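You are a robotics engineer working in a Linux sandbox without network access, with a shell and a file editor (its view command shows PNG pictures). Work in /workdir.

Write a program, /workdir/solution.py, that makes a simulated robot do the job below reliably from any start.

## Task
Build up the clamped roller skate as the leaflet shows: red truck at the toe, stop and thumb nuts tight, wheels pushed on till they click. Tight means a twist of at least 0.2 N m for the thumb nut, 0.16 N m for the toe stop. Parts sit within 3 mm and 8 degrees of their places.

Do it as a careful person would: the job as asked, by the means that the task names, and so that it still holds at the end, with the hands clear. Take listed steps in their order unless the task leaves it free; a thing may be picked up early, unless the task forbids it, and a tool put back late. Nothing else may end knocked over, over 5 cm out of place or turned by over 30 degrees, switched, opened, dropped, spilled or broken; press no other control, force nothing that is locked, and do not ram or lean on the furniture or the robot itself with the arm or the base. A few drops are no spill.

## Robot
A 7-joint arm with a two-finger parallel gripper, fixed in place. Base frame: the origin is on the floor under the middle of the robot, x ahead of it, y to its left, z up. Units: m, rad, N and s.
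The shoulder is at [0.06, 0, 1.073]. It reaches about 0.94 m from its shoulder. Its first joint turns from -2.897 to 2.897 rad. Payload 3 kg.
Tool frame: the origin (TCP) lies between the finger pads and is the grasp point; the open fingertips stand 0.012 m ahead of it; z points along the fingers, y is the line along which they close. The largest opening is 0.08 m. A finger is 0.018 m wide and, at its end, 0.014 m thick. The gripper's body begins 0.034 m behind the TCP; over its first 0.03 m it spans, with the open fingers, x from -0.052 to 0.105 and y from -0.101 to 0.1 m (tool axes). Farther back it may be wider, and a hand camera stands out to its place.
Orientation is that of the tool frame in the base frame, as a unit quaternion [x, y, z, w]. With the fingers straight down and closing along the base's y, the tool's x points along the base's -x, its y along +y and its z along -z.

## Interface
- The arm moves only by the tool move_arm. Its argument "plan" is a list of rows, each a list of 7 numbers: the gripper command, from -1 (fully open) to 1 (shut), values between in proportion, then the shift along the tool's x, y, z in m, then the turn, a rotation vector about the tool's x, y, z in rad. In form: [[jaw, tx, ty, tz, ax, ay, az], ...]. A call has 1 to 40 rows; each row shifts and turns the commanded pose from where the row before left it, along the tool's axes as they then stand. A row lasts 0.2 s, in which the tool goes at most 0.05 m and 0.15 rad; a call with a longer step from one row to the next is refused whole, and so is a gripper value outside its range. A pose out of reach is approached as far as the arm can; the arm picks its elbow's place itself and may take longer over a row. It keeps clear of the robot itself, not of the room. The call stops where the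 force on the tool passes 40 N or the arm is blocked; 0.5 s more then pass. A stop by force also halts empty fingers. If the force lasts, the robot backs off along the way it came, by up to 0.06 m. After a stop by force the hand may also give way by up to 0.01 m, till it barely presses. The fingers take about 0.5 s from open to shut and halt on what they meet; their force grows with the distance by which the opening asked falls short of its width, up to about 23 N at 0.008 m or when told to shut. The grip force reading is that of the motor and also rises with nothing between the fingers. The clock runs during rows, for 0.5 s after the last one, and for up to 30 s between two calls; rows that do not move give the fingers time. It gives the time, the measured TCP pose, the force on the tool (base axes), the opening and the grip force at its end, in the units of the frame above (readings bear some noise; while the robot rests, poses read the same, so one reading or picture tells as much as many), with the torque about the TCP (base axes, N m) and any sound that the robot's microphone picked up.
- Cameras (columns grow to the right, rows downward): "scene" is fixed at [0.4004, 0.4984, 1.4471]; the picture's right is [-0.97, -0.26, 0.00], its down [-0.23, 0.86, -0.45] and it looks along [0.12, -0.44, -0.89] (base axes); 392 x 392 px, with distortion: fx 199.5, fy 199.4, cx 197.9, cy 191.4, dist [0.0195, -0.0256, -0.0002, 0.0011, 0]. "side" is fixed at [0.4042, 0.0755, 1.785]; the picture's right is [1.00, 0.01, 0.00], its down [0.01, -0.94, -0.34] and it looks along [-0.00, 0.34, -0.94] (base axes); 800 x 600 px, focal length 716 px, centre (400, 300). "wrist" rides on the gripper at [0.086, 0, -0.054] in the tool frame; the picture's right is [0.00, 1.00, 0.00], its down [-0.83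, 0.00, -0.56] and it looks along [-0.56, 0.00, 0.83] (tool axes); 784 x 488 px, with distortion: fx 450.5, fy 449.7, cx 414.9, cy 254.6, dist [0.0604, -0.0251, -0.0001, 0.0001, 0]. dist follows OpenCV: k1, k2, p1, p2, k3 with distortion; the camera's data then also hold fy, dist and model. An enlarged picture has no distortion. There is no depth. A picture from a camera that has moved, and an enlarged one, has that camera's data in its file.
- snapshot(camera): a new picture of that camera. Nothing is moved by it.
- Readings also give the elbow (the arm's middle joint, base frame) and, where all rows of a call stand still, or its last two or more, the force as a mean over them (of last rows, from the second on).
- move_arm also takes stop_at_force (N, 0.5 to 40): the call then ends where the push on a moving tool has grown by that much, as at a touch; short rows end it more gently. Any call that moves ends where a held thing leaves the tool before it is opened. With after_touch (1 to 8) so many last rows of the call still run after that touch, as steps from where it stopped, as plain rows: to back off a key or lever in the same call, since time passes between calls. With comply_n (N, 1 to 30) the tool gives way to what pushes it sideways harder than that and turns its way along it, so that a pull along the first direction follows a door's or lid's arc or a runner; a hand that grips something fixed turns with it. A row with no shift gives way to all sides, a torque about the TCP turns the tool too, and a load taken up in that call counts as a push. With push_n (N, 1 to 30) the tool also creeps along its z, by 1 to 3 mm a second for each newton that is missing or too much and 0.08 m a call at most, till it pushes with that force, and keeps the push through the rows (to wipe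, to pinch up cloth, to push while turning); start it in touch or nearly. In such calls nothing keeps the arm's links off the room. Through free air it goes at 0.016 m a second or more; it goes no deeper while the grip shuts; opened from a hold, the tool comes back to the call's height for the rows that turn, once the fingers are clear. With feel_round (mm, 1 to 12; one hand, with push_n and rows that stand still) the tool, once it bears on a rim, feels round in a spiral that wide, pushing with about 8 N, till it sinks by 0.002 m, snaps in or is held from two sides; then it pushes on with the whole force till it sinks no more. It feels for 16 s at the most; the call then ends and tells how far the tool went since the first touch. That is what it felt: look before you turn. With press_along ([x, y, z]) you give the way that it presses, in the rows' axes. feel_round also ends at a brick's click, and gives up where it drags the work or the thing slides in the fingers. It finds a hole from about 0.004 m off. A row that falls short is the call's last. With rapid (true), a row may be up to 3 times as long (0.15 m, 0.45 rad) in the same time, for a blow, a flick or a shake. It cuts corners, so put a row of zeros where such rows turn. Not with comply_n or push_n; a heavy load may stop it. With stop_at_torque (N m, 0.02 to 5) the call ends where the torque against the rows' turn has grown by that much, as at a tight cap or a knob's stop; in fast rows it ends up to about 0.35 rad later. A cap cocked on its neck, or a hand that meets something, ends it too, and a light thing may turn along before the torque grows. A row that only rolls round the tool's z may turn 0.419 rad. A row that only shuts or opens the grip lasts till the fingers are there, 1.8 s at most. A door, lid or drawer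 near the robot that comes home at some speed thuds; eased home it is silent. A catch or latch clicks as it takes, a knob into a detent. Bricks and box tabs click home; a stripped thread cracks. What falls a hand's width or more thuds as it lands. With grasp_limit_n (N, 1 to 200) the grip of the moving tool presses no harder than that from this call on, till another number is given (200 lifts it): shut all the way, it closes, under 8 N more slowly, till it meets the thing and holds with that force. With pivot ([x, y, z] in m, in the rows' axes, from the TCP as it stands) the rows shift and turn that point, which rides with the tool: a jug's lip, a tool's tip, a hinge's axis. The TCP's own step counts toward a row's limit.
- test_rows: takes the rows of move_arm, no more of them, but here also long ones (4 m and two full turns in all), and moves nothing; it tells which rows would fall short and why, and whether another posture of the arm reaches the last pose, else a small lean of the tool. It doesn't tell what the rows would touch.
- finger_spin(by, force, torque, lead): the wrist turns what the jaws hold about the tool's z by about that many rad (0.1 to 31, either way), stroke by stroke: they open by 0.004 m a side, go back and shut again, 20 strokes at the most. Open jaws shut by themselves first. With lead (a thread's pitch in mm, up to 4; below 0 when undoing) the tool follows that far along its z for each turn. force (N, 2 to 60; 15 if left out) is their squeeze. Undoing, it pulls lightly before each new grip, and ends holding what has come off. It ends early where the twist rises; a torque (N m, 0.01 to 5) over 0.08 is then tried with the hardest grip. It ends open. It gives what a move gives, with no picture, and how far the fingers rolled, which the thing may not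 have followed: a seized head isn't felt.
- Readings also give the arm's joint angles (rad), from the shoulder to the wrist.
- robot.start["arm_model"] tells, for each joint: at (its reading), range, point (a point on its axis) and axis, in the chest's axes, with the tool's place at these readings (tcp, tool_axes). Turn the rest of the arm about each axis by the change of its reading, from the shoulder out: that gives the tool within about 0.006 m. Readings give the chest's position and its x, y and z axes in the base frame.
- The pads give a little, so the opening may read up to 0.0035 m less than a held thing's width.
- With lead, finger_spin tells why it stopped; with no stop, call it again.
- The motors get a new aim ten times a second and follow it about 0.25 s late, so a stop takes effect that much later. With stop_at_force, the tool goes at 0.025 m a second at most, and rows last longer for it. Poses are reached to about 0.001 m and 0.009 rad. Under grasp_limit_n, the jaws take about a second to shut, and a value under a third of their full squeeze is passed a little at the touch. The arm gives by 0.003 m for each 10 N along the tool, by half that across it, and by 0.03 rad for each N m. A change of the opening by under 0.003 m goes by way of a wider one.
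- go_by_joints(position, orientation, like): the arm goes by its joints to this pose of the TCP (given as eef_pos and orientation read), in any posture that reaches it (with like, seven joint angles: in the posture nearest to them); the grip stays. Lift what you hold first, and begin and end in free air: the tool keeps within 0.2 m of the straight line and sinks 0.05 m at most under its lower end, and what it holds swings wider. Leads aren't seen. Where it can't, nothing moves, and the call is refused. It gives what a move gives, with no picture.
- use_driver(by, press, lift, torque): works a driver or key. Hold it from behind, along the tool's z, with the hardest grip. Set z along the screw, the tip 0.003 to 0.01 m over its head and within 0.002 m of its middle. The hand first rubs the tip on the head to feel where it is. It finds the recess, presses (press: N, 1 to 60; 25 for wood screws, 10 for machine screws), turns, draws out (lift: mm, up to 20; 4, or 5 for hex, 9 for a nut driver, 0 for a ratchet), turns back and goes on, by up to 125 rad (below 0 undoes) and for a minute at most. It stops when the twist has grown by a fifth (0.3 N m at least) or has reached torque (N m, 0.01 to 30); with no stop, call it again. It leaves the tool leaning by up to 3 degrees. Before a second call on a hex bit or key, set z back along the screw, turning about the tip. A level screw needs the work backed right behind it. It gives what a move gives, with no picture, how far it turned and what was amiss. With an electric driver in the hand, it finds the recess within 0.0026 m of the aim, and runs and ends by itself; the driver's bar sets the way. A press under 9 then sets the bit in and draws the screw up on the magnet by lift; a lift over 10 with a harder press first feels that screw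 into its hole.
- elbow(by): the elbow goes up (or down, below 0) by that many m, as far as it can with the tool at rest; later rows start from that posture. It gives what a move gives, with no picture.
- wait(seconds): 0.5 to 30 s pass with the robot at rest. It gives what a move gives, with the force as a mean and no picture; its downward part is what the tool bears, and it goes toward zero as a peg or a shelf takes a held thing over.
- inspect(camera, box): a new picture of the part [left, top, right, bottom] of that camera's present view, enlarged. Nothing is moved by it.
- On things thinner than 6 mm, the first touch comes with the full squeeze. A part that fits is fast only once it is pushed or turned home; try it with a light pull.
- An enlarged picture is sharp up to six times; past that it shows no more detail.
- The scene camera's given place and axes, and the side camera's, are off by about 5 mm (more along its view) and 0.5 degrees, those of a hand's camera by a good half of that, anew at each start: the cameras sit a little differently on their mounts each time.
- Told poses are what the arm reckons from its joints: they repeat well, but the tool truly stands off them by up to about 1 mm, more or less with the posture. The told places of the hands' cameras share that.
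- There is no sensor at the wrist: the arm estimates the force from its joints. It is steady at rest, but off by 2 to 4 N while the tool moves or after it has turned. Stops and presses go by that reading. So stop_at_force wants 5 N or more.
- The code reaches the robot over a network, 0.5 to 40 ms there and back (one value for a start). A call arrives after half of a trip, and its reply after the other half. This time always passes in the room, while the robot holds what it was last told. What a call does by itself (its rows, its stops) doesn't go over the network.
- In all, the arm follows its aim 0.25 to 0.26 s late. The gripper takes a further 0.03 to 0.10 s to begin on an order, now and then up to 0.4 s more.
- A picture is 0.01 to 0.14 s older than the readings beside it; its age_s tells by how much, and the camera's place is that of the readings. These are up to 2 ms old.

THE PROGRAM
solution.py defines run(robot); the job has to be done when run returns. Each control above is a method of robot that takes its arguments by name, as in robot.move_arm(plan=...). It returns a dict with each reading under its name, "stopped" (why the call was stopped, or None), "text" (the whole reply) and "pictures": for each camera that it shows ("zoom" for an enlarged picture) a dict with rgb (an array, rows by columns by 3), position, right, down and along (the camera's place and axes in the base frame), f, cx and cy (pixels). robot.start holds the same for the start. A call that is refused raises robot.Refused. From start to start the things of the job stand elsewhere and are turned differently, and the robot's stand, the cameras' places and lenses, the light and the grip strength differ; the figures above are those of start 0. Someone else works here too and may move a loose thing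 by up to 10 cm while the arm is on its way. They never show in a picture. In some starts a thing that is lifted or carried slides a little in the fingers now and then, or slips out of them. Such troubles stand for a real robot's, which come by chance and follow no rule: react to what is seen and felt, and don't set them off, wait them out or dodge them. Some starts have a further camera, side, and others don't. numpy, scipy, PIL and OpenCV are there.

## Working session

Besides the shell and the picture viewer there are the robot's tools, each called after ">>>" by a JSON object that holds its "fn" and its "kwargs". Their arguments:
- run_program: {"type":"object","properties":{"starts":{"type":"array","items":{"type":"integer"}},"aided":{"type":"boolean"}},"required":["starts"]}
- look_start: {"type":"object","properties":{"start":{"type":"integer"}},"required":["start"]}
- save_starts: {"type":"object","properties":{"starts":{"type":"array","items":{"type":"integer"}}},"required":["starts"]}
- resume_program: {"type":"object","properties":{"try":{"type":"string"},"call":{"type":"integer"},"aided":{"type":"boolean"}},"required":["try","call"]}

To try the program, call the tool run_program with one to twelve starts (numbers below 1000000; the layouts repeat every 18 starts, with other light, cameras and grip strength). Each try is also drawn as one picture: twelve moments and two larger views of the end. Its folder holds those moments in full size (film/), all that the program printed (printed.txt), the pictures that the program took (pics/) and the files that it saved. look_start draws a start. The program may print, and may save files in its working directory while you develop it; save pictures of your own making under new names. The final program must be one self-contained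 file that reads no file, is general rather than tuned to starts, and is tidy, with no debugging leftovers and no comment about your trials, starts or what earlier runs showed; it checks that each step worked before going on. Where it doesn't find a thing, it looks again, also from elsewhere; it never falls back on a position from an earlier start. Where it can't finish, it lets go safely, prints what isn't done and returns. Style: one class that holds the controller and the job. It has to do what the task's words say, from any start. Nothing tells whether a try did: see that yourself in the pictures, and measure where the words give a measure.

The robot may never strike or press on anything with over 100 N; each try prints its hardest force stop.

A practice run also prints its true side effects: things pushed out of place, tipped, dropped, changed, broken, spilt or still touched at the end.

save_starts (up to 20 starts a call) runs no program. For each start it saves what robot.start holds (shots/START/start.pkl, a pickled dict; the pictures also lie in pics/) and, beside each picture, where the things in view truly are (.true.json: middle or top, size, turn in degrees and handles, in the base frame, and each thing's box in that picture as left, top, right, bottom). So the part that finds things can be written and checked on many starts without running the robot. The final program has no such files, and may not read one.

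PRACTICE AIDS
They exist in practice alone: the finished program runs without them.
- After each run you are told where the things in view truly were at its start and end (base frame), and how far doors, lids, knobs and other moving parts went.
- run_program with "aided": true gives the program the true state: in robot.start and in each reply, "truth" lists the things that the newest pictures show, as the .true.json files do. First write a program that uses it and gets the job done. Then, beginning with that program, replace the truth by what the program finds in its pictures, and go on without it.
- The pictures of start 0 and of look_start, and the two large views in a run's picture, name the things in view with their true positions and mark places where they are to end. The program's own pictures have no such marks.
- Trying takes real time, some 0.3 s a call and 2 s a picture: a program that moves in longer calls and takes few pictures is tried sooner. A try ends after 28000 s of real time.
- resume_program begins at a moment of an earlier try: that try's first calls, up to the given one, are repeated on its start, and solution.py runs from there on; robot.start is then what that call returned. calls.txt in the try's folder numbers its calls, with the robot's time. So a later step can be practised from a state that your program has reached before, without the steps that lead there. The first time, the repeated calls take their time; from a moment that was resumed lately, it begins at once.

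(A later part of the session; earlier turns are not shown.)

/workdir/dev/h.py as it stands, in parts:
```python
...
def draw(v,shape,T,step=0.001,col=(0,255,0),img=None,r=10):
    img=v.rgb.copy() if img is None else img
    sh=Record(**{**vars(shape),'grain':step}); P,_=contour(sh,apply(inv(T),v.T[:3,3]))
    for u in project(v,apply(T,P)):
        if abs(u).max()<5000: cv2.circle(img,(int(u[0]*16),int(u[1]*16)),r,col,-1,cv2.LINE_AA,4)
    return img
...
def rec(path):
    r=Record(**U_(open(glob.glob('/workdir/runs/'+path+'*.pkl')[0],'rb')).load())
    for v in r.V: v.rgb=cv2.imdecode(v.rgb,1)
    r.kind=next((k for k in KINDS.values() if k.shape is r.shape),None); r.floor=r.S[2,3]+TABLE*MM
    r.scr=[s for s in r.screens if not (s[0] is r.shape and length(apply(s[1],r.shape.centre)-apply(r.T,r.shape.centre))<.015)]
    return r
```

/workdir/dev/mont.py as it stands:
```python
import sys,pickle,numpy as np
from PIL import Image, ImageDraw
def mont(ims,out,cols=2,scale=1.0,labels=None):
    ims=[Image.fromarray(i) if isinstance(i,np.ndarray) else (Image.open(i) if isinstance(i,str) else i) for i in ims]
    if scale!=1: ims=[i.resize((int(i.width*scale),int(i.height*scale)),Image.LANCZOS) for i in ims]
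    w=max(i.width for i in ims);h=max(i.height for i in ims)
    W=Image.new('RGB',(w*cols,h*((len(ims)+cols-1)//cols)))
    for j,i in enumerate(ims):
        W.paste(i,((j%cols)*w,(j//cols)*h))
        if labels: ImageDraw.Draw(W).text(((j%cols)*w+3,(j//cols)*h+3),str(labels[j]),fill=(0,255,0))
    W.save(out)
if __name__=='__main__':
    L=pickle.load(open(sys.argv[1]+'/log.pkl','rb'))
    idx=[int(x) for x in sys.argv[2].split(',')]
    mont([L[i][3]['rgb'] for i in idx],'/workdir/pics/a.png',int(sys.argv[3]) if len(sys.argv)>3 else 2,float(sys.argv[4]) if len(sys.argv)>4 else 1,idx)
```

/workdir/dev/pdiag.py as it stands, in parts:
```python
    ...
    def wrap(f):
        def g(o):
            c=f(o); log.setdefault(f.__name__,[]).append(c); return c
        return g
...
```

```bash
cd /workdir; cat src/6_job.py
```

```text
# ---------------------------------------------------------------------------------------- the job

# Where the hand stands over the skate to look the bench over (m, and its yaw in degrees).
OUTLOOKS = [(-0.15, 0, 0.2, 0), (-0.16, -0.15, 0.18, 0), (-0.16, 0.15, 0.18, 0), (0, -0.13, 0.15, 90),
            (0.04, 0.09, 0.2, 90), (0, 0.13, 0.15, -90), (0.04, -0.09, 0.2, -90)]
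CUBE = np.array(list(product((-1, 1), repeat=3)))


def leaflet_steps():
    """The steps in their order. A part ends at T on its host, the skate or an earlier step's part. It goes
    on over the length entry, of which the last drop may be a fall and the last thread is screwed."""
    def step(name, kind, T, entry, host=None, drop=0, thread=0, torque=0):
        return Record(name=name, kind=KINDS[kind], T=T, entry=entry * MM, host=host, drop=drop * MM,
                      thread=thread * MM, torque=torque, part=None)

    steps = [step('toe stop', 'toe stop', pose(np.array([BOSS, 0, BOSS_TOP - 12]) * MM), 12, thread=9, torque=0.25)]
    for kinds, height, how in ((['washer'] * 2, 10.3, dict(drop=35)), (['blue cushion'] * 2, 14.3, dict(drop=30)),
                               (['red truck', 'silver truck'], 26.3, {}), (['yellow cushion'] * 2, 33.3, dict(drop=12)),
                               (['washer'] * 2, 45.3, dict(drop=5)), (['thumb nut'] * 2, 49.3, dict(thread=8.5, torque=0.3))):
        for kind, end, turn in zip(kinds, ('toe', 'heel'), (0, np.pi)):
            T = turned(Z * turn) @ pose(np.array([KINGPIN, 0, height]) * MM)
            steps.append(step(f'{kind} at the {end}', kind, T, PIN_TOP - height, **how))
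    for truck, side in product([truck for truck in steps if truck.kind.shape is TRUCK], (1, -1)):
        T = frame(np.array([27, 40 * side, 18]) * MM, Y * side)
        steps.append(step(f'wheel on the {truck.kind.name}', 'wheel', T, 21, truck))
    return steps


def of_kind(parts, kind):
    return [part for part in parts if part.kind is kind]


class SkateBuilder:
    """The controller and the job. A step that goes wrong raises RuntimeError and is tried again."""

    def __init__(self, robot):
        start = robot.start
        self.robot, self.arm, self.jaw, self.correction = robot, make_arm(start), -1.0, np.eye(4)
        self.note(start)
        self.lens = make_view(start['pictures']['wrist'], self.correction, self.tool, self.gap)
        self.mount = inv(self.tool) @ self.lens.told
        self.skate = self.floor = self.boards = self.gains = self.held = None
        self.tall, self.flat, self.loose, self.fitted, self.failed_grips, self.way_back = [], [], [], [], [], []

    # ------------------------------------------------------------------------------ the controller

    def note(self, reply):
        """Keeps the readings of a reply, and tells whether its call ran to the end."""
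        self.reply, self.gap = reply, reply['finger_gap']
        self.tool = self.aim = pose(reply['eef_pos'], Rotation.from_quat(reply['orientation']).as_rotvec())
        return not reply['stopped']

    def move(self, *route, step=20 * MM, **options):
        """Moves the tool in straight legs through the poses, and tells whether nothing stopped it.
        Where the last move left the arm pressing on something, the legs begin at that move's aim."""
        rows, pressing = [], length(self.aim[:3, 3] - self.tool[:3, 3]) > 2 * MM
        for A, B in zip([self.aim if pressing else self.tool, *route], route):
            shift, turn = B[:3, 3] - A[:3, 3], rotvec_of(inv(A) @ B)
            n = int(max(length(shift) / step, length(turn) / 0.08)) + 1
            rows += [np.r_[self.jaw, shift / n @ (A @ turned(turn * k / n))[:3, :3], turn / n].tolist() for k in range(n)]
        if not all(self.note(self.robot.move_arm(plan=rows[k:k + 40], **options)) for k in range(0, len(rows), 40)):
            return False
        self.aim = route[-1]
        return True

    def follow(self, *route, **options):
        if not self.move(*route, **options):
            raise RuntimeError(self.reply['stopped'])

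    def settle(self, T):
        """Works the tool to T as exactly as the arm allows."""
        for _ in range(3):
            if length(T[:3, 3] - self.tool[:3, 3]) > 0.4 * MM or length(rotvec_of(inv(self.tool) @ T)) > 0.012:
                self.follow(T)

    def hop(self, T, then=None):
        """Goes by the joints to T, in a posture that also suits the pose then."""
        q = posture_for(self.arm, T, None if then is None else posture_for(self.arm, then))
        if q is None:
            return False
        try:
            done = self.note(self.robot.go_by_joints(
                position=T[:3, 3].tolist(), orientation=Rotation.from_matrix(T[:3, :3]).as_quat().tolist(), like=q.tolist()))
        except self.robot.Refused:
            return False
        if not done:
            raise RuntimeError(self.reply['stopped'])
        return True

    def travel(self, T, then=None):
        if not self.hop(T, then):
            raise RuntimeError('the arm cannot get there')

    def open_to(self, gap, **options):
        self.jaw = float(np.clip(1 - gap / 0.04, -1, 1))
        self.note(self.robot.move_arm(plan=[[self.jaw, 0, 0, 0, 0, 0, 0]], **options))

    def look(self, points=None):
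        """A view of the wrist camera, enlarged round the points if there are any."""
        if points is None:
            picture = self.robot.snapshot(camera='wrist')['pictures']['wrist']
        else:
            self.lens.T = self.tool @ self.mount @ self.correction
            uv = project(self.lens, points)
            low = (uv.min(0) - 8).clip(0, self.lens.size - 40)
            high = np.clip(uv.max(0) + 8, low + 40, self.lens.size)
            picture = self.robot.inspect(camera='wrist', box=[int(v) for v in (*low, *high)])['pictures']['zoom']
        return make_view(picture, self.correction, self.tool, self.gap)

    # --------------------------------------------------------------------------------- looking round

    def find_skate(self):
        """Finds the skate, and calibrates the camera on it and on the pads."""
        for reach, yaw in product((0.42, 0.55, 0.3), (0.45, -0.4, 1.3, -1.2)):
            if not self.hop(hand_down(heading(yaw) * reach + Z * 1.15, yaw)):
                continue
            view = self.look()
            self.correction = pose(shift_by_pads(view))
            view.T = view.told @ self.correction
            where = pose(heading(yaw) * (reach + 0.2) + Z * PLATE_HEIGHT)
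            poses = search_flat([view], OUTLINE, where, 0.33, np.arange(0, 360, 3) * DEG, 3 * MM)
            fits = [guess(T @ pose(Z * z * MM), 5, (0, 0, 3)) for T in poses[:2] for z in (-4, 1, 6)]
            fit = best_fit(SKATE, fits, [view], [6, 4, 3, 2])
            if fit.score > 0.36 and self.measure_skate(fit.T):
                return
        raise RuntimeError('the skate was not found')

    def measure_skate(self, rough):
        views, pads, yaw = [], [], np.arctan2(rough[1, 0], rough[0, 0])
        for turn, slant, far in ((0, 0, 0.3), (90, 0, 0.22), (90, 21, 0.28), (-90, -34, 0.22), (-90, 6, 0.22)):
            if self.hop(aimed(self.mount, apply(rough, Z * 20 * MM), yaw + turn * DEG, slant * DEG, far)):
                views.append(self.look(apply(rough, SKATE.corners)))
                pads = pads or [self.look(apply(self.tool, lines.reshape(-1, 3))) for lines in np.split(PAD_LINES, 2)]
        if len(views) < 3:
            return False
        T = search_flat(views, OUTLINE, rough, 0.03, np.arange(-8, 9) * DEG, 1.5 * MM)[0]
        T = best_fit(SKATE, [guess(T @ pose(Z * z * MM), 5, (0, 0, 3)) for z in (-6, -2, 2)], views, [4, 3, 2]).T
        self.skate, self.correction = calibrate(views + pads, T, self.correction)
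        self.floor = self.skate[2, 3] + TABLE * MM
        return best_fit(SKATE, [guess(self.skate, 0, 0)], views, [1.5]).score > 0.3

    def screens(self, but=None):
        """What may hide a part from the camera."""
        return self.tall + [(part.kind.shape, part.T) for part in self.fitted + self.loose if part is not but]

    def room(self, but=None, places=(), later=()):
        return make_room([*self.flat, *self.screens(but), *later], self.floor, self.skate[2, 3] + TRAVEL, places)

    def masks(self, kind, views, screens):
        screens = screens + [(BASE, self.skate)] * (kind.colour in ('black', 'metal'))
        return [mask_of(kind, view, self.gains, screens) for view in views]

    def survey(self):
        """Looks over the whole bench and finds the parts that are not fitted yet."""
        views = [self.look() for x, y, z, yaw in OUTLOOKS if self.hop(self.skate @ hand_down((x, y, z), yaw * DEG))]
        if not self.boards:
            self.gains, (*self.boards, leaflet) = white_balance(views), (fit.T for fit in find_furniture(views, self.skate))
            self.tall = [(BOOT, self.skate), (SKATE, self.skate), (LEAFLET, leaflet)]
            self.flat = [(BASE, self.skate), (STOP_HOLDER, self.boards[1])] + [(BOARD, board) for board in self.boards]
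        before, self.loose = self.loose, []
        for kind in KINDS.values():
            count, size = kind.count - len(of_kind(self.fitted, kind)), min(kind.shape.radius, 32 * MM)
            if count:
                masks = self.masks(kind, views, self.screens())
                known = [part.T for part in of_kind(before, kind)] or homes_of(kind.shape, self.boards)
                spots = spots_of(views, masks, self.skate @ pose(Z * (TABLE * MM + 0.8 * size)), size)
                self.loose += find_parts(kind, count, views, masks, self.screens(), self.floor, known, spots[:count + 4])

    def views_of(self, part):
        """Two enlarged views of a part from different sides."""
        shape, views = part.kind.shape, []
        points, screens = apply(part.T, shape.skin[::len(shape.skin) // 20]), self.screens(part)
        room = Record(travel=self.skate[2, 3] + TRAVEL)
        for _ in range(2):
            plan = plan_view(self.arm, room, self.mount, screens, points, self.tool, [view.T[:3, 3] for view in views])
            if plan is None:
                raise RuntimeError(f'no view of the {part.kind.name} was found')
            self.travel(plan.T)
            views.append(self.look(middle_of(part) + CUBE * (shape.radius + 4 * MM)))
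        return views

    def locate(self, part):
        """Measures a loose part closely."""
        views, screens = self.views_of(part), self.screens(part)
        fit = fit_part(part.kind, middle_of(part), views, self.masks(part.kind, views, screens), screens, self.floor, [part.T])
        self.log('locate', views, part.kind.shape, fit, inv(part.T) @ fit.T)
        if fit.score < 0.28 or fit.colour < 0.4:
            raise RuntimeError(f'the {part.kind.name} is no longer where it was')
        part.T = right_way_round(part.kind, fit.T, views)

    # ------------------------------------------------------------------------------- moving a part

    def plan(self, part, seats, bound=14, later=()):
        """The first move that takes the part to one of the seats at less than that cost, or None."""
        room = self.room(part, [middle_of(part), seats[0].poses[0][:3, 3], seats[0].poses[-1][:3, 3]], later)
        moves = (plan_move(self.arm, room, part, seat, self.tool, self.failed_grips, bound) for seat in seats)
        return next(filter(None, moves), None)

    def plan_parking(self, part, bound=14):
        places = [apply(board, place) for board in self.boards for place in block([-42], (-40, 0, 40), [0])]
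        return self.plan(part, resting_seats(part, [place for place in places if length(place - middle_of(part)) > 0.03]), bound)

    def pick(self, move):
        """Grips the part and lifts it to the height of travel."""
        part, route = move.part, move.route
        shape = part.kind.shape
        way = [T for A, B in zip(route, route[1:]) for T in between(A, B, 4 * MM)]
        near = next(T for T in way if T[2, 3] > move.T[2, 3] + shape.radius + 25 * MM)
        low, high = [T for T in route if T[2, 3] < near[2, 3]], [T for T in route if T[2, 3] > near[2, 3]]
        self.travel(route[-1], move.T)
        self.open_to(move.gap)
        self.way_back = high
        self.follow(*high[::-1], near, step=15 * MM)
        view, screens = self.look(middle_of(part) + CUBE * (shape.radius + 4 * MM)), self.screens(part)
        fit = best_fit(shape, [guess(part.T, (2, 2, 0.7), 2, about=shape.centre)], [view], [3, 2, 1.5, 1, 1], screens)
        shift = pose(apply(fit.T, shape.centre) - middle_of(part))
        self.log('pregrasp', view, shape, fit, shift)
        if fit.score < 0.25 or length(shift[:3, 3]) > 5 * MM:
            raise RuntimeError(f'the {part.kind.name} is no longer where it was')
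        low = [shift @ T for T in low]
        self.way_back = [*low[1:], near, *high]
        self.failed_grips.append(move.T)
        self.follow(*low[::-1], step=4 * MM, stop_at_force=14)
        self.settle(low[0])
        self.open_to(0, grasp_limit_n=200)
        if not -5 * MM < self.gap - move.grip.width < 2 * MM:
            self.open_to(move.gap - 10 * MM)
            raise RuntimeError(f'the grip missed the {part.kind.name}')
        self.held = move
        self.loose = [other for other in self.loose if other is not part]
        self.follow(*low[1:], near, step=6 * MM)
        self.follow(*high)
        self.failed_grips.pop()
        self.way_back = []

    def measure_grip(self, move):
        """Measures the part in the fingers and the thing that it goes on. Gives how far that thing is off."""
        shape, host, T = move.part.kind.shape, move.seat.host, self.tool @ move.grip.held
        view = self.look(np.vstack([apply(T, shape.corners), move.seat.poses[0][:3, 3] + CUBE * 22 * MM]))
        fits = [guess(self.tool @ pose(slide) @ move.grip.held, (3, 0.4, 2), (2, 8, 2), self.tool, apply(inv(move.grip.held), PAD[:3, 3]))
                for slide in block((0, -4, 4), [0], (0, 4))]
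        fit = best_fit(shape, fits, [view], [3, 2.5, 2, 1.5, 1, 1, 0.7])
        self.log('inhand', view, shape, fit, inv(T) @ fit.T)
        if fit.score > 0.25:
            move.grip.held = inv(self.tool) @ fit.T
        if host is None:
            return np.eye(4)
        screens = [(shape, fit.T)] + self.screens(host)[2:]
        fit = best_fit(host.kind.shape, [guess(host.T, (1, 1, 0.4), 0.2 if host.kind.shape is SKATE else 1)], [view], [2, 1.5, 1, 0.7], screens)
        self.log('host', view, host.kind.shape, fit, inv(host.T) @ fit.T)
        return fit.T @ inv(host.T) if fit.score > 0.25 else np.eye(4)

    def put(self, move):
        """Brings the held part to its seat, without letting go."""
        put = move.put
        for _ in range(6):
            if not self.way_back:
                self.travel(put.route[0], put.T)
            self.way_back = put.route[:1]
            self.follow(pose(Z * 8 * MM) @ put.route[1], step=15 * MM)
            goal = put.T @ move.grip.held
            error = self.measure_grip(move)
            T = goal @ inv(move.grip.held)
            if length(T[:3, 3] - put.T[:3, 3]) > 2.5 * MM or angle(T[:3, 2], put.T[:3, 2]) > 5 * DEG:
                self.retreat()
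                put = plan_set(self.arm, self.room(), move.part.kind.shape, move.grip, move.seat, self.tool)
                if put is None:
                    raise RuntimeError(f'the {move.part.kind.name} has slid in the fingers')
            elif self.enter(error @ T, move.seat, put.drop):
                move.part.T = error @ goal
                return
            else:
                self.follow(self.way_back[0], step=5 * MM)
        raise RuntimeError(f'the {move.part.kind.name} does not go on')

    def enter(self, T, seat, drop):
        """Guides the held part over the mouth of its seat and on toward T. Tells whether it went on."""
        def at(way):
            return pose(seat.off * way) @ T

        def way_left():
            return (self.tool[:3, 3] - T[:3, 3]) @ seat.off

        self.follow(at(seat.entry + 7 * MM), step=10 * MM)
        self.settle(at(seat.entry + 2.5 * MM))
        self.way_back.insert(0, at(seat.entry + 7 * MM))
        caught = max(drop + 1.5 * MM, seat.entry - 3 * MM)
        self.move(at(max(drop - MM, seat.entry - 7 * MM)), step=1.2 * MM, stop_at_force=10)
        if way_left() > caught:
            self.log('blocked', way_left(), seat.entry)
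            self.move(self.tool)
            self.note(self.robot.move_arm(plan=[[self.jaw, 0, 0, 0, 0, 0, 0]] * 5, push_n=8, feel_round=4,
                                          press_along=(-seat.off @ self.tool[:3, :3]).tolist()))
            self.log('felt', way_left(), self.reply['text'][-300:])
            if way_left() > caught:
                return False
        if way_left() > drop + MM:
            self.move(pose(seat.off * (drop + 0.3 * MM - way_left())) @ self.tool, step=3 * MM, stop_at_force=12)
        self.log('entered', way_left(), drop)
        return True

    def release(self):
        """Stops pressing, opens the fingers a little, and draws the hand back."""
        self.move(self.tool)
        self.open_to(self.gap + 10 * MM)
        self.held = None
        self.retreat()

    def retreat(self):
        """Goes back to the height of travel by the way that the hand came."""
        way, self.way_back = [T for T in self.way_back if T[2, 3] > self.tool[2, 3] - 4 * MM], []
        for leg, step in ((way[:1], 8 * MM), (way[1:], 20 * MM)):
            if leg:
                self.move(*leg, step=step)

    def park(self, move):
        """Lays the held part down at a free place."""
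        self.put(move)
        self.release()
        self.loose.append(move.part)

    def fetch(self, kind, seat):
        """Picks up a part of that kind in a grip that suits the seat, and returns the move.
        A part that cannot go there directly is laid down elsewhere first."""
        for _ in range(4):
            parts = sorted(of_kind(self.loose, kind), key=lambda part: length(middle_of(part) - self.skate[:3, 3]))
            if not parts:
                raise RuntimeError(f'no {kind.name} was found')
            self.locate(parts[0])
            move = self.best_move(parts[0], seat)
            if move is None:
                raise RuntimeError(f'no grip on the {kind.name} was found')
            self.pick(move)
            if move.seat is seat:
                return move
            self.park(move)
        raise RuntimeError(f'the {kind.name} cannot be brought to its place')

    def best_move(self, part, seat, later=()):
        """The move to the seat, as it will be once the later parts are fitted, or a much easier one to a free place."""
        move = self.plan(part, [seat], later=later)
        if move and move.cost < 3.5:
            return move
        return self.plan_parking(part, move.cost - 1.5 if move else 14) or move

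    # ------------------------------------------------------------------------------------- the steps

    def tidy(self, steps):
        """Moves parts away from the skate that would be out of reach once others are fitted."""
        for part in list(self.loose):
            if abs(apply(inv(self.skate), middle_of(part))[1]) < 0.13 and part.kind.shape is not WHEEL:
                last = max(k for k, step in enumerate(steps) if step.kind is part.kind)
                later = [(step.kind.shape, self.skate @ step.T) for step in steps[:last]]
                seat = self.seat_of(steps[last])
                move = self.best_move(part, seat, later)
                if move and move.seat is not seat:
                    self.locate(part)
                    move = self.plan_parking(part)
                    if move:
                        self.pick(move)
                        self.park(move)

    def seat_of(self, step):
        host = step.host.part if step.host else Record(kind=Record(shape=SKATE), T=self.skate)
        return make_seat(host.T @ step.T @ pose(Z * step.thread), step.entry - step.thread, host, step.drop,
                         step.kind.shape is not TRUCK)

    def install(self, step):
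        if step.part is None:
            if step.host:
                self.check(step.host)
            move = self.fetch(step.kind, self.seat_of(step))
            self.put(move)
            if step.kind.shape is WHEEL:
                self.push_home(move.seat.off)
            step.part = move.part
            self.fitted.append(step.part)
            self.release()
        if step.thread:
            self.screw_down(step)
        self.check(step)

    def push_home(self, off):
        """Pushes the held wheel along its axle till it clicks, and tries it with a light pull."""
        for force in (18, 30):
            self.move(pose(-off * force * 0.7 * MM) @ self.tool, step=1.5 * MM, stop_at_force=force)
            self.log('push', force, self.reply['contact_force'])
            self.move(self.tool)
            home = self.tool
            self.move(pose(off * 5 * MM) @ home, step=1 * MM, stop_at_force=8)
            gave = (self.tool - home)[:3, 3] @ off
            self.log('pull', gave, self.reply['contact_force'])
            if gave < 1.5 * MM:
                return
        raise RuntimeError('the wheel does not click home')

    def screw_down(self, step):
        """Turns a part that stands on its thread until it is tight."""
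        step.part.T = self.skate @ step.T
        place = apply(step.part.T, Z * (step.kind.band[1] + MM))
        toward = place - self.arm.shoulder
        end = hand_down(place, np.arctan2(toward[1], toward[0]) + 45 * DEG)
        self.way_back = [raised(self.room(), end)]
        self.travel(self.way_back[0], end)
        self.open_to(step.kind.width + 16 * MM)
        self.follow(pose(Z * (step.thread + 20 * MM)) @ end, step=15 * MM)
        self.follow(pose(Z * step.thread) @ end, step=4 * MM, stop_at_force=14)
        for n in range(5):
            self.settle(frame(place + Z * max(step.thread - 3 * n * MM, 2.5 * MM), -Z, self.tool[:3, 0]))
            if not self.note(self.robot.finger_spin(by=15, force=15, torque=step.torque, lead=1.25)):
                break
            self.log('spin', self.reply['text'][-200:])
        why, self.way_back = self.reply['stopped'] or 'it keeps turning', [raised(self.room(), self.tool)]
        self.open_to(step.kind.width + 16 * MM)
        self.retreat()
        if 'torque' not in why:
            self.check(step, step.thread)
            raise RuntimeError(f'the {step.kind.name} is not tight: {why}')

    def check(self, step, slack=0):
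        """Measures a fitted part, and makes sure that it sits in its place or no more than slack short of it."""
        part, goal = step.part, (step.host.part.T if step.host else self.skate) @ step.T
        views, screens = self.views_of(part), self.screens(part)
        fits = [guess(goal @ pose(Z * way), (0.7, 0.7, 2), 2) for way in np.arange(MM, step.entry + 3 * MM, 3 * MM)]
        fit = best_fit(part.kind.shape, fits, views, [2.5, 2, 1.5, 1, 1], screens)
        self.log('check', views, part.kind.shape, fit, inv(goal) @ fit.T)
        if fit.score < 0.22:
            self.fitted, step.part = [other for other in self.fitted if other is not part], None
            raise RuntimeError(f'the {part.kind.name} is not in its place')
        part.T = fit.T

    def recover(self):
        """Gets the hand free and empty, and looks the bench over again."""
        move = self.held
        if move and abs(self.gap - move.grip.width) < 5 * MM:
            self.retreat()
            places = [apply(board, place) for board in self.boards for place in block([-42], (-40, 0, 40), [0])]
            for move.seat in resting_seats(move.part, places):
                move.put = plan_set(self.arm, self.room(), move.part.kind.shape, move.grip, move.seat, self.tool)
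                if move.put:
                    self.park(move)
                    break
        self.release()
        self.survey()

    def build(self):
        steps = leaflet_steps()
        self.find_skate()
        self.survey()
        self.tidy(steps)
        for step in steps:
            for _ in range(4):
                try:
                    self.install(step)
                    break
                except RuntimeError as trouble:
                    print(f'{step.name}: {trouble}')
                    self.recover()
            else:
                return


def run(robot):
    SkateBuilder(robot).build()
```

```bash
cd /workdir; cat dev/wrap.py; cat dev/h.py; cat dev/rep.sh; cat mk.sh; ls dev runs | head -150
```

```text
# ---- dev wrapper
import pickle, os, time, json
cv2.setNumThreads(1); np.set_printoptions(suppress=True,linewidth=200,precision=1)
OPT=json.load(open('/workdir/dev/opt.json'))
def _draw(v,shape,T,img):
    sh=Record(**{**vars(shape),'grain':.0012}); P,_=contour(sh,apply(inv(T),v.T[:3,3]))
    for u in project(v,apply(T,P)):
        if abs(u).max()<5000: cv2.circle(img,(int(u[0]*16),int(u[1]*16)),20,(0,255,0),-1,cv2.LINE_AA,4)
    return img
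class Count:
    def __init__(s,r): s.r=r; s.n=0; s.start=r.start; s.Refused=r.Refused; s.t=0
    def __getattr__(s,k):
        def f(**a):
            s.n+=1; r=getattr(s.r,k)(**a); s.t=r.get('time_s',s.t)
            ex={a:b for a,b in r.items() if a not in ('stopped','text','time_s','eef_pos','orientation','contact_force','moment','finger_gap','grip_force','joint angles','elbow','chest position','chest axes','pictures','mean force','truth')}
            if r.get('stopped') or ex: LOG.write(f"    #{s.n} {k} {(r.get('stopped') or '').replace('stopped in ','').replace('the force on the tool','F').split(';')[0][:60]} {ex or ''} F={np.array(r.get('contact_force',0))}\n")
            return r
        return f
LOG=open('log.txt','w',buffering=1)
SH={id(v):k for k,v in list(globals().items()) if isinstance(v,Record) and hasattr(v,'pieces')}
class P_(pickle.Pickler):
    def persistent_id(s,o):
        if isinstance(o,Record):
            if id(o) in SH: return SH[id(o)]
            for k,v in KINDS.items():
                if v is o: return 'K'+k
class U_(pickle.Unpickler):
    def persistent_load(s,k): return KINDS[k[1:]] if k[1:] in KINDS else globals()[k]
class Dev(SkateBuilder):
    k=0
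    def log(s,tag,*a):
        if a and isinstance(a[0],(list,Record)):
            V,shape,fit,D=a; V=V if isinstance(V,list) else [V]; s.k+=1
            im=np.hstack([cv2.resize(_draw(v,shape,fit.T,v.rgb.copy()),(588,366),interpolation=cv2.INTER_AREA) for v in V])
            cv2.imwrite(f'{s.k:03d}_{tag}.jpg',im[...,::-1])
            P_(open(f'{s.k:03d}_{tag}.pkl','wb')).dump(dict(V=[Record(**{**vars(v),'blurs':{},'rgb':cv2.imencode('.jpg',v.rgb,[1,95])[1]}) for v in V],shape=shape,T=fit.T,D=D,screens=s.screens(),S=s.skate,gains=s.gains))
            r=rotvec_of(D)/DEG
            LOG.write(f"  {s.k:03d} {tag} {SH[id(shape)]} s{fit.score:.2f} c{getattr(fit,'colour',0):.2f} d{(apply(D,shape.centre*(tag=='locate'))-shape.centre*(tag=='locate'))*1000} r{r if tag!='locate' else round(angle(D[:3,2],Z)/DEG)}\n")
        else: LOG.write(f"  {tag} "+' '.join(f'{x*1000:.1f}' if isinstance(x,float) else str(x).replace('\n',' | ')[:OPT.get('text',400)] for x in a)+'\n')
    def survey(s):
        super().survey(); LOG.write(f"  survey {len(s.loose)}+{len(s.fitted)} "+' '.join(f"{p.kind.name[:4]}{(apply(inv(s.skate),middle_of(p))*1000).round().astype(int).tolist()}{p.score:.1f}" for p in s.loose)+'\n')
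    def pick(s,m):
        LOG.write(f"  pick {m.part.kind.name} at {(apply(inv(s.skate),middle_of(m.part))*1000).round()} t{angle(m.part.T[:3,2],Z)/DEG:.0f} {'park ' if m.seat.host is None else ''}c{m.cost:.1f} lean {angle(m.T[:3,2],-Z)/DEG:.0f}/{angle(m.put.T[:3,2],-Z)/DEG:.0f} {m.values.round().astype(int).tolist()}\n")
        super().pick(m); LOG.write(f"  gap {s.gap*1000:.1f} of {m.grip.width*1000:.1f}\n")
    def recover(s,*a):
        import sys; LOG.write(f"!! #{s.robot.n} {sys.exc_info()[1]}\n"); return super().recover(*a)
    def install(s,step):
        LOG.write(f"== {step.name} call {s.robot.n} t={s.robot.t:.0f} cpu={time.process_time():.0f}\n")
        P_(open(f'state{s.robot.n}.pkl','wb')).dump({k:v for k,v in vars(s).items() if k not in('robot','reply','lens')}|{'steps':STEPS})
        if OPT.get('stop') and step.name.startswith(OPT['stop']): raise SystemExit
        return super().install(step)
STEPS=leaflet_steps(); leaflet_steps=lambda: STEPS
def run(robot):
    global STEPS
    R=Count(robot)
    if OPT.get('resume'):
        d,n=OPT['resume']; st=U_(open(f'/workdir/runs/{d}/state{n}.pkl','rb')).load(); J=Dev.__new__(Dev); STEPS=st.pop('steps'); vars(J).update(st); J.robot=R; R.n=n
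        J.note(robot.start); p=pickle.load(open('/workdir/runs/'+d+'/lens.pkl','rb')); J.lens=p
        J.find_skate=J.tidy=lambda *a:None; first=[1]; J.survey=lambda: first.pop() if first else Dev.survey(J)
        done=[st_ for st_ in STEPS if st_.part is not None]; ins=J.install; J.install=lambda step: None if any(step is x for x in done) else ins(step)
    else: J=Dev(R)
    pickle.dump(Record(**{**vars(J.lens),'screens':[]}),open('lens.pkl','wb'))
    try: J.build()
    except SystemExit: pass
    LOG.write(f"end call {R.n} t={R.t:.0f} cpu={time.process_time():.0f}\n")
import os; os.environ['OMP_NUM_THREADS']='1'; os.environ['OPENBLAS_NUM_THREADS']='1'
import sys,pickle,glob,time; sys.path.insert(0,'/workdir/dev')
from mont import mont
for f in sorted(glob.glob('/workdir/src/[1-9]*.py')): exec(compile(open(f).read(),f,'exec'))
cv2.setNumThreads(1); np.set_printoptions(suppress=True,linewidth=200,precision=3)
def draw(v,shape,T,step=0.001,col=(0,255,0),img=None,r=10):
    img=v.rgb.copy() if img is None else img
    sh=Record(**{**vars(shape),'grain':step}); P,_=contour(sh,apply(inv(T),v.T[:3,3]))
    for u in project(v,apply(T,P)):
        if abs(u).max()<5000: cv2.circle(img,(int(u[0]*16),int(u[1]*16)),r,col,-1,cv2.LINE_AA,4)
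    return img
RUNS=['runs/010_start0']+[f'runs/011_start{1800+k}' for k in range(1,10)]+[f'runs/012_start{1800+k}' for k in range(10,18)]
def load(k,tags=None):
    d='/workdir/'+(RUNS[k] if isinstance(k,int) else k); L=pickle.load(open(d+'/log.pkl','rb')); S,c,M,things=pickle.load(open(d+'/cal.pkl','rb')); V=[]
    for tag,tool,gap,p,tr in L:
        if tags and (tag if isinstance(tag,str) else 'part') not in tags: continue
        p=dict(p); p['rgb']=cv2.imdecode(p['rgb'],1); v=make_view(p,c,tool,gap); v.tag=tag; V.append(v)
    return Record(S=S,c=c,M=M,things=things,V=V)
def ortho(V,F,xs,ys,cell):
    g=np.stack(np.meshgrid(np.arange(*xs,cell),np.arange(*ys,cell)[::-1],[0.]),-1)[:,:,0]*MM; P=apply(F,g); out=[]
    for v in V:
        uv=project(v,P); im=sample(v.rgb,uv).astype(np.float32); im[~inside(v,uv)|(uv[...,1]>385)&(abs(uv[...,0]-415)>170)]=np.nan; out.append(im)
    return out
def get_arm(n=0): return make_arm(pickle.load(open(f'/workdir/shots/{n}/start.pkl','rb')))
class U_(pickle.Unpickler):
    def persistent_load(s,k): return KINDS[k[1:]] if k[1:] in KINDS else globals()[k]
def rec(path):
    r=Record(**U_(open(glob.glob('/workdir/runs/'+path+'*.pkl')[0],'rb')).load())
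    for v in r.V: v.rgb=cv2.imdecode(v.rgb,1)
    r.kind=next((k for k in KINDS.values() if k.shape is r.shape),None); r.floor=r.S[2,3]+TABLE*MM
    r.scr=[s for s in r.screens if not (s[0] is r.shape and length(apply(s[1],r.shape.centre)-apply(r.T,r.shape.centre))<.015)]
    return r
#!/bin/bash
# summary of logs of a batch
for d in /workdir/runs/$1_*; do echo "## $(basename $d) $(grep -c '^==' $d/log.txt) installs; $(tail -1 $d/log.txt | cut -c1-60)"; awk '/^==/{h=$0} /^!!|blocked|felt|left the tool|passed its limit|was blocked/{ if(h!=""){print h; h=""}; print substr($0,1,130)}' $d/log.txt | head -${2:-14}; done
#!/bin/bash
cd /workdir; echo "${1:-{\}}" | sed "s,\\\\,," > dev/opt.json; cat src/[1-6]*.py dev/wrap.py > solution.py; python3 -m py_compile solution.py; cat dev/opt.json
dev:
3_vision_old.py
ba.py
col.pkl
core.py
e1.py
furn.pkl
furn.py
gather.py
gather2.py
h.py
lib0.py
lib1.py
m1.pkl
m1.py
m2.pkl
m2.py
m3.py
m4.py
meas.py
mont.py
opt.json
p16.py
par.sh
pdiag.py
probe.py
probe2.py
ptest.py
recal.py
rep.sh
slog.py
surv.py
surv0.pkl
surv1.pkl
surv10.pkl
surv11.pkl
surv12.pkl
surv13.pkl
surv14.pkl
surv15.pkl
surv16.pkl
surv17.pkl
surv2.pkl
surv3.pkl
surv4.pkl
surv5.pkl
surv6.pkl
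surv7.pkl
surv8.pkl
surv9.pkl
t1.py
t10.py
t11.py
t12.py
t13.py
t14.py
t15.py
t16.py
t17.py
t18.py
t19.py
t2.py
t3.py
t4.py
t5.py
t6.py
t7.py
t8.py
t9.py
truth.pkl
truthfit.py
wrap.py
zfit.py
zlog.py
zshow.py

runs:
002_start2
003_start2
004_start0
006_start2
007_start0
008_start0
009_start0
009_start1
009_start2
010_start0
011_start1801
011_start1802
011_start1803
011_start1804
011_start1805
011_start1806
011_start1807
011_start1808
011_start1809
012_start1810
012_start1811
012_start1812
012_start1813
012_start1814
012_start1815
012_start1816
012_start1817
013_start0
014_start0
014_start1813
015_start0
016_start13
016_start5
017_start13
017_start3600
017_start3601
017_start3602
017_start3603
017_start3604
017_start3606
017_start3607
017_start3611
```

```bash
cd /workdir; python3 - <<'E'
import re
s=open('dev/wrap.py').read()
s=s.replace("'mean force','truth')}","'mean force','truth','taken','fingers rolled','strokes') and not a.startswith(('joints allow','stopped in','zoom'))}")
open('dev/wrap.py','w').write(s)
E
grep -v "inspect\|snapshot" runs/017_start3606/log.txt | sed "s/\"joints allow[^}]*]//; " | grep -i "wheel" -A28 | tail -60 | cut -c1-220; ls runs/017_start3602 | head -30; grep inspect runs/017_start3606/log.txt | head -2 | cut -c1-300
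```

```text
  100 pregrasp WHEEL s0.83 c0.00 d[-0.6 -0.5  0.7] r[0. 0. 0.]
    #682 move_arm  {} F=[-1.  -0.5  0. ]
    #683 move_arm  {} F=[-0.8 -0.3 -0.3]
    #684 move_arm  {} F=[-0.2 -0.6 -3.5]
    #685 move_arm  {} F=[-0.7  1.1 -1.8]
  gap 55.2 of 56.0
    #687 move_arm  {} F=[-0.4 -0.7 -2.3]
  101 inhand WHEEL s0.74 c0.00 d[-0.1 -0.1 -0.5] r[-0.1 -0.4 -0. ]
  102 host TRUCK s0.44 c0.00 d[0.5 0.  0. ] r[-0.1  0.1 -0.1]
    #689 move_arm  {} F=[ 0.3 -0.5 -1.8]
    #690 move_arm  {} F=[-0.1  0.1 -1.9]
    #691 move_arm  {} F=[-0.7 -2.2  0.1]
    #692 move_arm  {, 'heard': 'snap'} F=[-1.   0.   2.1]
  entered 0.6 0.0
    #693 move_arm row 7: F changed by as much as was asked {, 'stopped in row 7': "the force on the tool changed by as much as was asked; the commanded pose now lies on the row's line, as far along as the tool got"} F=[ 
  push 18 [1.0, -1.5, -0.4]
    #694 move_arm  {} F=[ 1.  -0.2  0.1]
    #695 move_arm row 5: F changed by as much as was asked {, 'stopped in row 5': "the force on the tool changed by as much as was asked; the commanded pose now lies on the row's line, as far along as the tool got"} F=[-
  pull 0.1 [-0.1, 0.5, -0.8]
    #696 move_arm  {} F=[-0.5  1.6 -0.2]
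    #697 move_arm  {} F=[ 0.2  0.  -0.4]
    #698 move_arm  {} F=[-0.3  1.1 -0.8]
    #699 move_arm  {} F=[-0.5  1.   0.3]
  103 check WHEEL s0.66 c0.00 d[ 0.2 -0.4  0.2] r[ 0.  -0.4 -0.3]
== wheel on the silver truck call 703 t=1801 cpu=56
  104 check TRUCK s0.56 c0.00 d[0.4 0.2 0.7] r[ 0.1 -0.2 -1.4]
  105 locate WHEEL s0.83 c0.81 d[-1.5  0.5  1.5] r180
  pick wheel at [-132.  224.  -94.] t90 c0.3 lean 1/7 [158, 90, 0, 0, 8, 0]
    #713 move_arm  {} F=[ 0.3  4.2 -6.5]
    #714 move_arm  {} F=[ 0.7  5.8 -4.3]
  106 pregrasp WHEEL s0.85 c0.00 d[ 0.1  0.3 -0.3] r[0. 0. 0.]
    #716 move_arm  {} F=[-1.1 -1.4 -1.7]
    #717 move_arm  {} F=[-0.3 -1.3 -1.7]
    #718 move_arm  {} F=[-0.3 -1.3 -1.5]
    #719 move_arm  {} F=[-0.3 -1.4 -2.7]
    #720 move_arm  {} F=[-0.2 -1.3 -2.4]
    #721 move_arm  {} F=[ 0.3 -1.7 -3.5]
    #722 move_arm  {} F=[-0.5 -1.2 -4.1]
  gap 54.2 of 56.0
    #724 move_arm  {} F=[-0.4 -0.7 -2.8]
  107 inhand WHEEL s0.76 c0.00 d[0.4 0.8 0.3] r[0.1 0.3 0. ]
  108 host TRUCK s0.66 c0.00 d[-0.3 -0.5  0.1] r[ 0.3 -0.3 -0.2]
    #726 move_arm  {} F=[-0.3 -0.7 -3.2]
    #727 move_arm  {} F=[-0.5 -1.2 -2.7]
    #728 move_arm  {} F=[-0.4 -1.5 -2.6]
    #729 move_arm  {} F=[-1.6 -2.  -3.3]
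    #730 move_arm  {} F=[ 1.5  1.3 -1.9]
    #731 move_arm  {} F=[ 0.8  2.1 -3.3]
  entered 1.2 0.0
    #732 move_arm row 8: F changed by as much as was asked {, 'heard': 'snap', 'stopped in row 8': "the force on the tool changed by as much as was asked; the commanded pose now lies on the row's line, as far along as th
  push 18 [-1.1, 2.6, -2.4]
    #733 move_arm  {} F=[-0.8  2.8 -2.6]
    #734 move_arm row 5: F changed by as much as was asked {, 'stopped in row 5': "the force on the tool changed by as much as was asked; the commanded pose now lies on the row's line, as far along as the tool got"} F=[ 
  pull 0.1 [0.1, -0.6, -1.7]
    #735 move_arm  {} F=[ 0.7 -1.5 -2.8]
    #736 move_arm  {} F=[ 0.1  0.9 -0.4]
    #737 move_arm  {} F=[ 0.9 -0.7 -0.5]
    #738 move_arm  {} F=[-0.9  0.5  0.3]
  109 check WHEEL s0.66 c0.00 d[-0.4  0.1  0.4] r[-0.2  0.1  0.3]
end call 742 t=1860 cpu=58
001_locate.jpg
001_locate.pkl
002_pregrasp.jpg
002_pregrasp.pkl
003_inhand.jpg
003_inhand.pkl
004_host.jpg
004_host.pkl
005_check.jpg
005_check.pkl
006_locate.jpg
006_locate.pkl
007_pregrasp.jpg
007_pregrasp.pkl
008_inhand.jpg
008_inhand.pkl
009_host.jpg
009_host.pkl
010_check.jpg
010_check.pkl
011_locate.jpg
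011_locate.pkl
012_pregrasp.jpg
012_pregrasp.pkl
013_inhand.jpg
013_inhand.pkl
014_host.jpg
014_host.pkl
015_check.jpg
015_check.pkl
    #6 inspect  {'1.41 times; it has an f, cx and cy of its own': ''} F=0
    #7 inspect  {'6.34 times; it has an f, cx and cy of its own': ''} F=0
```

```bash
cd /workdir; for s in 3602 3604 13 3600; do echo "#### $s"; grep -v "joints allow\|inspect\|snapshot" runs/017_start$s/log.txt | awk '/^== red truck/{p=1} p' | cut -c1-170 | head -40; done
```

```text
#### 3602
== red truck at the toe call 201 t=431 cpu=31
  026 locate TRUCK s0.62 c0.79 d[-0.2 -0.  -0.3] r1
  pick red truck at [ 166. -145. -113.] t13 c0.4 lean 4/9 [-90, 0, 6, -19, -9, 7, 0]
  027 pregrasp TRUCK s0.56 c0.00 d[ 0.2 -0.2 -0. ] r[0. 0. 0.]
  gap 15.6 of 15.9
  028 inhand TRUCK s0.59 c0.00 d[ 0.1 -0.3  1.2] r[-0.   0.  -0.1]
  029 host SKATE s0.60 c0.00 d[ 0.2 -0.1  0.1] r[ 0.  -0.1 -0. ]
  entered 0.8 0.0
  030 check TRUCK s0.43 c0.00 d[ 0.5 -0.3  1.2] r[-0.8  2.4 -0.2]
== silver truck at the heel call 233 t=482 cpu=33
  031 locate TRUCK s0.64 c0.85 d[-0.2  0.3  0.2] r0
  pick silver truck at [ 141.  128. -117.] t21 c1.5 lean 16/28 [-90, 16, 5, -20, -23, 7, 0]
  032 pregrasp TRUCK s0.56 c0.00 d[0.1 0.2 0.2] r[0. 0. 0.]
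  gap 15.6 of 15.9
  033 inhand TRUCK s0.18 c0.00 d[ 0.2 -6.2 -1.9] r[-1.6 -2.1  1.1]
  034 host SKATE s0.64 c0.00 d[-0.1  0.1  0.7] r[ 0.  -0.1 -0. ]
  entered 0.5 0.0
  035 check TRUCK s0.15 c0.00 d[-0.3  0.1 37.3] r[0.5 0.2 0.3]
!! #265 the silver truck is not in its place
  survey 11+6 whee[-121, -249, -94]0.8 whee[-119, 252, -94]0.8 whee[-105, 173, -94]0.7 whee[-114, -169, -93]0.7 yell[-170, 65, -124]0.9 yell[-12, -356, -124]0.9 thum[-21,
== silver truck at the heel call 281 t=558 cpu=43
  036 locate TRUCK s0.30 c0.82 d[-8.3 23.7  9.3] r82
!! #285 no grip on the silver truck was found
  survey 11+6 whee[-119, 252, -94]0.8 whee[-121, -250, -94]0.8 whee[-106, 173, -93]0.7 whee[-114, -170, -93]0.7 yell[-170, 65, -123]0.9 yell[-12, -357, -124]0.8 thum[-21,
== silver truck at the heel call 301 t=595 cpu=53
  037 locate TRUCK s0.25 c0.85 d[-8.3 12.9  3.1] r89
!! #305 the silver truck is no longer where it was
  survey 11+6 whee[-121, -250, -94]0.8 whee[-119, 252, -94]0.8 whee[-114, -170, -93]0.7 whee[-106, 173, -94]0.7 yell[-170, 65, -124]0.9 yell[-12, -357, -124]0.8 thum[-21,
== silver truck at the heel call 321 t=632 cpu=62
  038 locate TRUCK s0.27 c0.87 d[-11.8  -5.    6.3] r139
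!! #325 the silver truck is no longer where it was
  survey 11+6 whee[-121, -249, -94]0.8 whee[-119, 252, -94]0.8 whee[-114, -169, -94]0.7 whee[-105, 173, -94]0.7 yell[-170, 65, -124]0.9 yell[-12, -356, -124]0.9 thum[-21,
end call 341 t=667 cpu=65
#### 3604
== red truck at the toe call 229 t=473 cpu=32
  028 locate TRUCK s0.61 c0.80 d[-0.  -0.5 -0.7] r0
  pick red truck at [  83. -207.  -99.] t0 c1.6 lean 15/15 [90, -7, 7, 17, -13, 7, 0]
  029 pregrasp TRUCK s0.53 c0.00 d[-0.4 -0.4 -0.3] r[0. 0. 0.]
  gap 16.0 of 16.0
  030 inhand TRUCK s0.56 c0.00 d[ 0.1 -1.   0.1] r[-0.5 -0.8  0.6]
  031 host SKATE s0.61 c0.00 d[0.2 0.3 0.2] r[-0.  -0.1 -0. ]
  entered 0.7 0.0
  032 check TRUCK s0.43 c0.00 d[0.8 0.1 0.8] r[1.6 1.  0.4]
== silver truck at the heel call 261 t=529 cpu=34
  033 locate TRUCK s0.63 c0.69 d[-0.8  0.4  0.2] r4
  pick silver truck at [ 158.  193. -113.] t40 c1.5 lean 12/30 [90, -18, 5, 21, 24, 7, 0]
  034 pregrasp TRUCK s0.52 c0.00 d[ 0.2 -0.4  0.3] r[0. 0. 0.]
  gap 15.8 of 15.8
  035 inhand TRUCK s0.29 c0.00 d[-0.3 -1.4 -2.2] r[ 3.2 -0.1 -0.5]
  036 host SKATE s0.67 c0.00 d[-0.1 -0.3  0. ] r[-0.1 -0.3 -0. ]
  037 inhand TRUCK s0.25 c0.00 d[-0.7  0.7 -1.8] r[-3.4  0.2  1.6]
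  038 host SKATE s0.75 c0.00 d[-0.6 -0.1 -0. ] r[-0.2 -0.2 -0. ]
  entered 7.8 0.0
  039 check TRUCK s0.20 c0.00 d[-0.1 -0.2 18.5] r[-0.5  1.2  0.6]
!! #295 the silver truck is not in its place
  survey 11+6 whee[-130, 292, -94]0.8 whee[-131, -274, -94]0.8 whee[-141, -194, -94]0.8 whee[-136, 212, -94]0.8 yell[92, 90, -123]0.9 yell[3, 62, -115]0.9 thum[-52, 269, 
== silver truck at the heel call 311 t=610 cpu=44
!! #311 no view of the silver truck was found
  survey 11+6 whee[-130, 292, -93]0.8 whee[-136, 212, -94]0.8 whee[-131, -274, -93]0.8 whee[-141, -194, -93]0.8 yell[91, 90, -123]0.9 yell[3, 62, -115]0.8 thum[-52, 269, 
== silver truck at the heel call 327 t=638 cpu=53
!! #327 no view of the silver truck was found
  survey 11+6 whee[-131, -274, -94]0.8 whee[-141, -195, -94]0.8 whee[-136, 213, -94]0.8 whee[-130, 292, -93]0.8 yell[92, 90, -122]0.9 yell[3, 62, -115]0.8 thum[-52, 269, 
== silver truck at the heel call 343 t=667 cpu=58
!! #343 no view of the silver truck was found
  survey 11+6 whee[-131, -274, -94]0.8 whee[-141, -195, -94]0.8 whee[-136, 212, -94]0.8 whee[-130, 292, -94]0.7 yell[91, 90, -123]0.9 yell[3, 62, -116]0.9 thum[-53, 269, 
end call 359 t=692 cpu=60
#### 13
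== red truck at the toe call 226 t=464 cpu=25
  028 locate TRUCK s0.50 c0.77 d[-0.1  1.2  0.2] r0
  pick red truck at [ 160. -184. -113.] t31 c0.7 lean 7/24 [-90, 0, 5, -19, -24, 6, 0]
  029 pregrasp TRUCK s0.56 c0.00 d[ 0.3  0.5 -0.8] r[0. 0. 0.]
  gap 15.8 of 15.9
  030 inhand TRUCK s0.29 c0.00 d[-0.  -0.  -0.5] r[-0.8  0.3 -0.4]
  031 host SKATE s0.61 c0.00 d[-0.1  0.2  0.5] r[-0.  -0.1  0. ]
  entered -0.2 0.0
  032 check TRUCK s0.18 c0.00 d[-0.1 -0.  30.6] r[ 1.2  0.1 -0.3]
!! #258 the red truck is not in its place
  survey 11+5 whee[-90, 219, -94]0.8 whee[-133, -236, -93]0.7 whee[-83, 138, -93]0.7 whee[-134, -156, -93]0.7 yell[56, -121, -115]0.8 yell[-47, 343, -123]0.7 thum[-8, 269
== red truck at the toe call 274 t=541 cpu=31
!! #274 no red truck was found
  survey 11+5 whee[-90, 219, -95]0.8 whee[-134, -156, -93]0.7 whee[-83, 138, -93]0.7 whee[-134, -236, -93]0.7 yell[56, -121, -115]0.8 yell[-47, 343, -123]0.7 thum[-8, 269
== red truck at the toe call 290 t=567 cpu=35
!! #290 no red truck was found
  survey 11+5 whee[-90, 219, -94]0.7 whee[-83, 138, -93]0.7 whee[-134, -156, -93]0.7 whee[-134, -236, -93]0.7 yell[56, -121, -115]0.8 yell[-47, 343, -123]0.7 thum[-8, 269
== red truck at the toe call 306 t=591 cpu=40
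!! #306 no red truck was found
  survey 11+5 whee[-90, 219, -94]0.7 whee[-83, 138, -93]0.7 whee[-134, -236, -93]0.7 whee[-134, -156, -93]0.7 yell[56, -121, -115]0.8 yell[-47, 343, -123]0.7 thum[-8, 269
end call 322 t=618 cpu=46
#### 3600
== red truck at the toe call 221 t=482 cpu=29
  028 locate TRUCK s0.54 c0.80 d[ 0.3 -1.9 -0.4] r1
  pick red truck at [ 111. -231.  -99.] t0 c0.8 lean 6/6 [-90, -4, 6, -18, -4, 7, 0]
  029 pregrasp TRUCK s0.52 c0.00 d[-0.3  0.1 -0.2] r[0. 0. 0.]
  gap 15.5 of 15.9
  030 inhand TRUCK s0.48 c0.00 d[0.6 0.2 0.5] r[-0.1 -1.2  0. ]
  031 host SKATE s0.53 c0.00 d[ 0.  -0.3  0.5] r[-0.1  0.   0. ]
  entered 0.2 0.0
  032 check TRUCK s0.36 c0.00 d[0.5 0.  1.5] r[-0.   2.3 -0. ]
== silver truck at the heel call 253 t=535 cpu=32
  033 locate TRUCK s0.58 c0.76 d[-0.3  0.2 -0. ] r0
  pick silver truck at [ 105.  110. -113.] t30 c1.1 lean 18/17 [-90, -10, 5, -21, -14, 8, 0]
  034 pregrasp TRUCK s0.54 c0.00 d[ 0.8  0.9 -0.3] r[0. 0. 0.]
!! #262 stopped in row 26: the force on the tool changed by as much as was asked; the commanded pose now lies on the row's line, as far along as the tool got
  survey 11+6 whee[-114, -212, -93]0.7 whee[-121, 246, -95]0.7 whee[-92, -135, -93]0.7 whee[-121, 165, -93]0.6 yell[170, 240, -119]0.8 yell[-181, -47, -123]0.8 thum[-92, 
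== silver truck at the heel call 280 t=584 cpu=35
  035 locate TRUCK s0.59 c0.75 d[-0.4 -0.2  0.5] r1
  pick silver truck at [ 106.  110. -113.] t30 c2.5 lean 11/38 [-90, -8, 5, -22, -37, 7, 0]
  036 pregrasp TRUCK s0.48 c0.00 d[ 0.4  0.4 -0.2] r[0. 0. 0.]
  gap 14.7 of 15.8
  037 inhand TRUCK s0.22 c0.00 d[ 0.1  2.7 -0.3] r[-0.5 -0.5  0.2]
  038 host SKATE s0.54 c0.00 d[-0.2  0.2 -0.1] r[ 0.  -0.1 -0.1]
  entered 0.9 0.0
  039 check TRUCK s0.17 c0.00 d[ 0.1 -0.1  4.4] r[-0.1  0.   0. ]
!! #310 the silver truck is not in its place
  survey 11+6 whee[-121, 246, -94]0.7 whee[-114, -212, -93]0.7 whee[-94, -136, -92]0.6 whee[-121, 165, -93]0.6 yell[170, 240, -118]0.8 yell[-181, -47, -123]0.8 thum[-92, 
== silver truck at the heel call 326 t=669 cpu=45
  040 locate TRUCK s0.52 c0.60 d[-0.2  0.   0.5] r1
!! #330 no grip on the silver truck was found
  survey 11+6 whee[-114, -212, -93]0.7 whee[-94, -136, -93]0.7 whee[-121, 246, -95]0.7 whee[-121, 165, -93]0.6 yell[170, 241, -119]0.8 yell[-181, -47, -123]0.8 thum[-92, 
== silver truck at the heel call 346 t=731 cpu=76
  041 locate TRUCK s0.52 c0.59 d[ 0. -0.  0.] r1
!! #350 no grip on the silver truck was found
  survey 11+6 whee[-121, 246, -94]0.7 whee[-94, -136, -93]0.7 whee[-114, -212, -93]0.7 whee[-121, 165, -94]0.6 yell[170, 240, -119]0.8 yell[-181, -47, -123]0.8 thum[-92, 
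end call 366 t=787 cpu=105
```

```bash
cd /workdir; cat dev/mont.py; python3 - <<'E'
import sys; sys.path.insert(0,'dev')
from h import *
ims=[]
for p in ['017_start3602/033','017_start3604/035','017_start13/030','017_start3600/037']:
    r=rec(p); v=r.V[0]; ims.append(draw(v,r.shape,r.T,step=0.002,r=16))
h=max(i.shape[0] for i in ims); print([i.shape for i in ims])
im=np.vstack([np.hstack(ims[:2]),np.hstack(ims[2:])]); cv2.imwrite('/tmp/a.png',im[...,::-1])
E
```

```text
import sys,pickle,numpy as np
from PIL import Image, ImageDraw
def mont(ims,out,cols=2,scale=1.0,labels=None):
    ims=[Image.fromarray(i) if isinstance(i,np.ndarray) else (Image.open(i) if isinstance(i,str) else i) for i in ims]
    if scale!=1: ims=[i.resize((int(i.width*scale),int(i.height*scale)),Image.LANCZOS) for i in ims]
    w=max(i.width for i in ims);h=max(i.height for i in ims)
    W=Image.new('RGB',(w*cols,h*((len(ims)+cols-1)//cols)))
    for j,i in enumerate(ims):
        W.paste(i,((j%cols)*w,(j//cols)*h))
        if labels: ImageDraw.Draw(W).text(((j%cols)*w+3,(j//cols)*h+3),str(labels[j]),fill=(0,255,0))
    W.save(out)
if __name__=='__main__':
    L=pickle.load(open(sys.argv[1]+'/log.pkl','rb'))
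    idx=[int(x) for x in sys.argv[2].split(',')]
    mont([L[i][3]['rgb'] for i in idx],'/workdir/pics/a.png',int(sys.argv[3]) if len(sys.argv)>3 else 2,float(sys.argv[4]) if len(sys.argv)>4 else 1,idx)
[(488, 784, 3), (488, 784, 3), (488, 784, 3), (488, 784, 3)]
```

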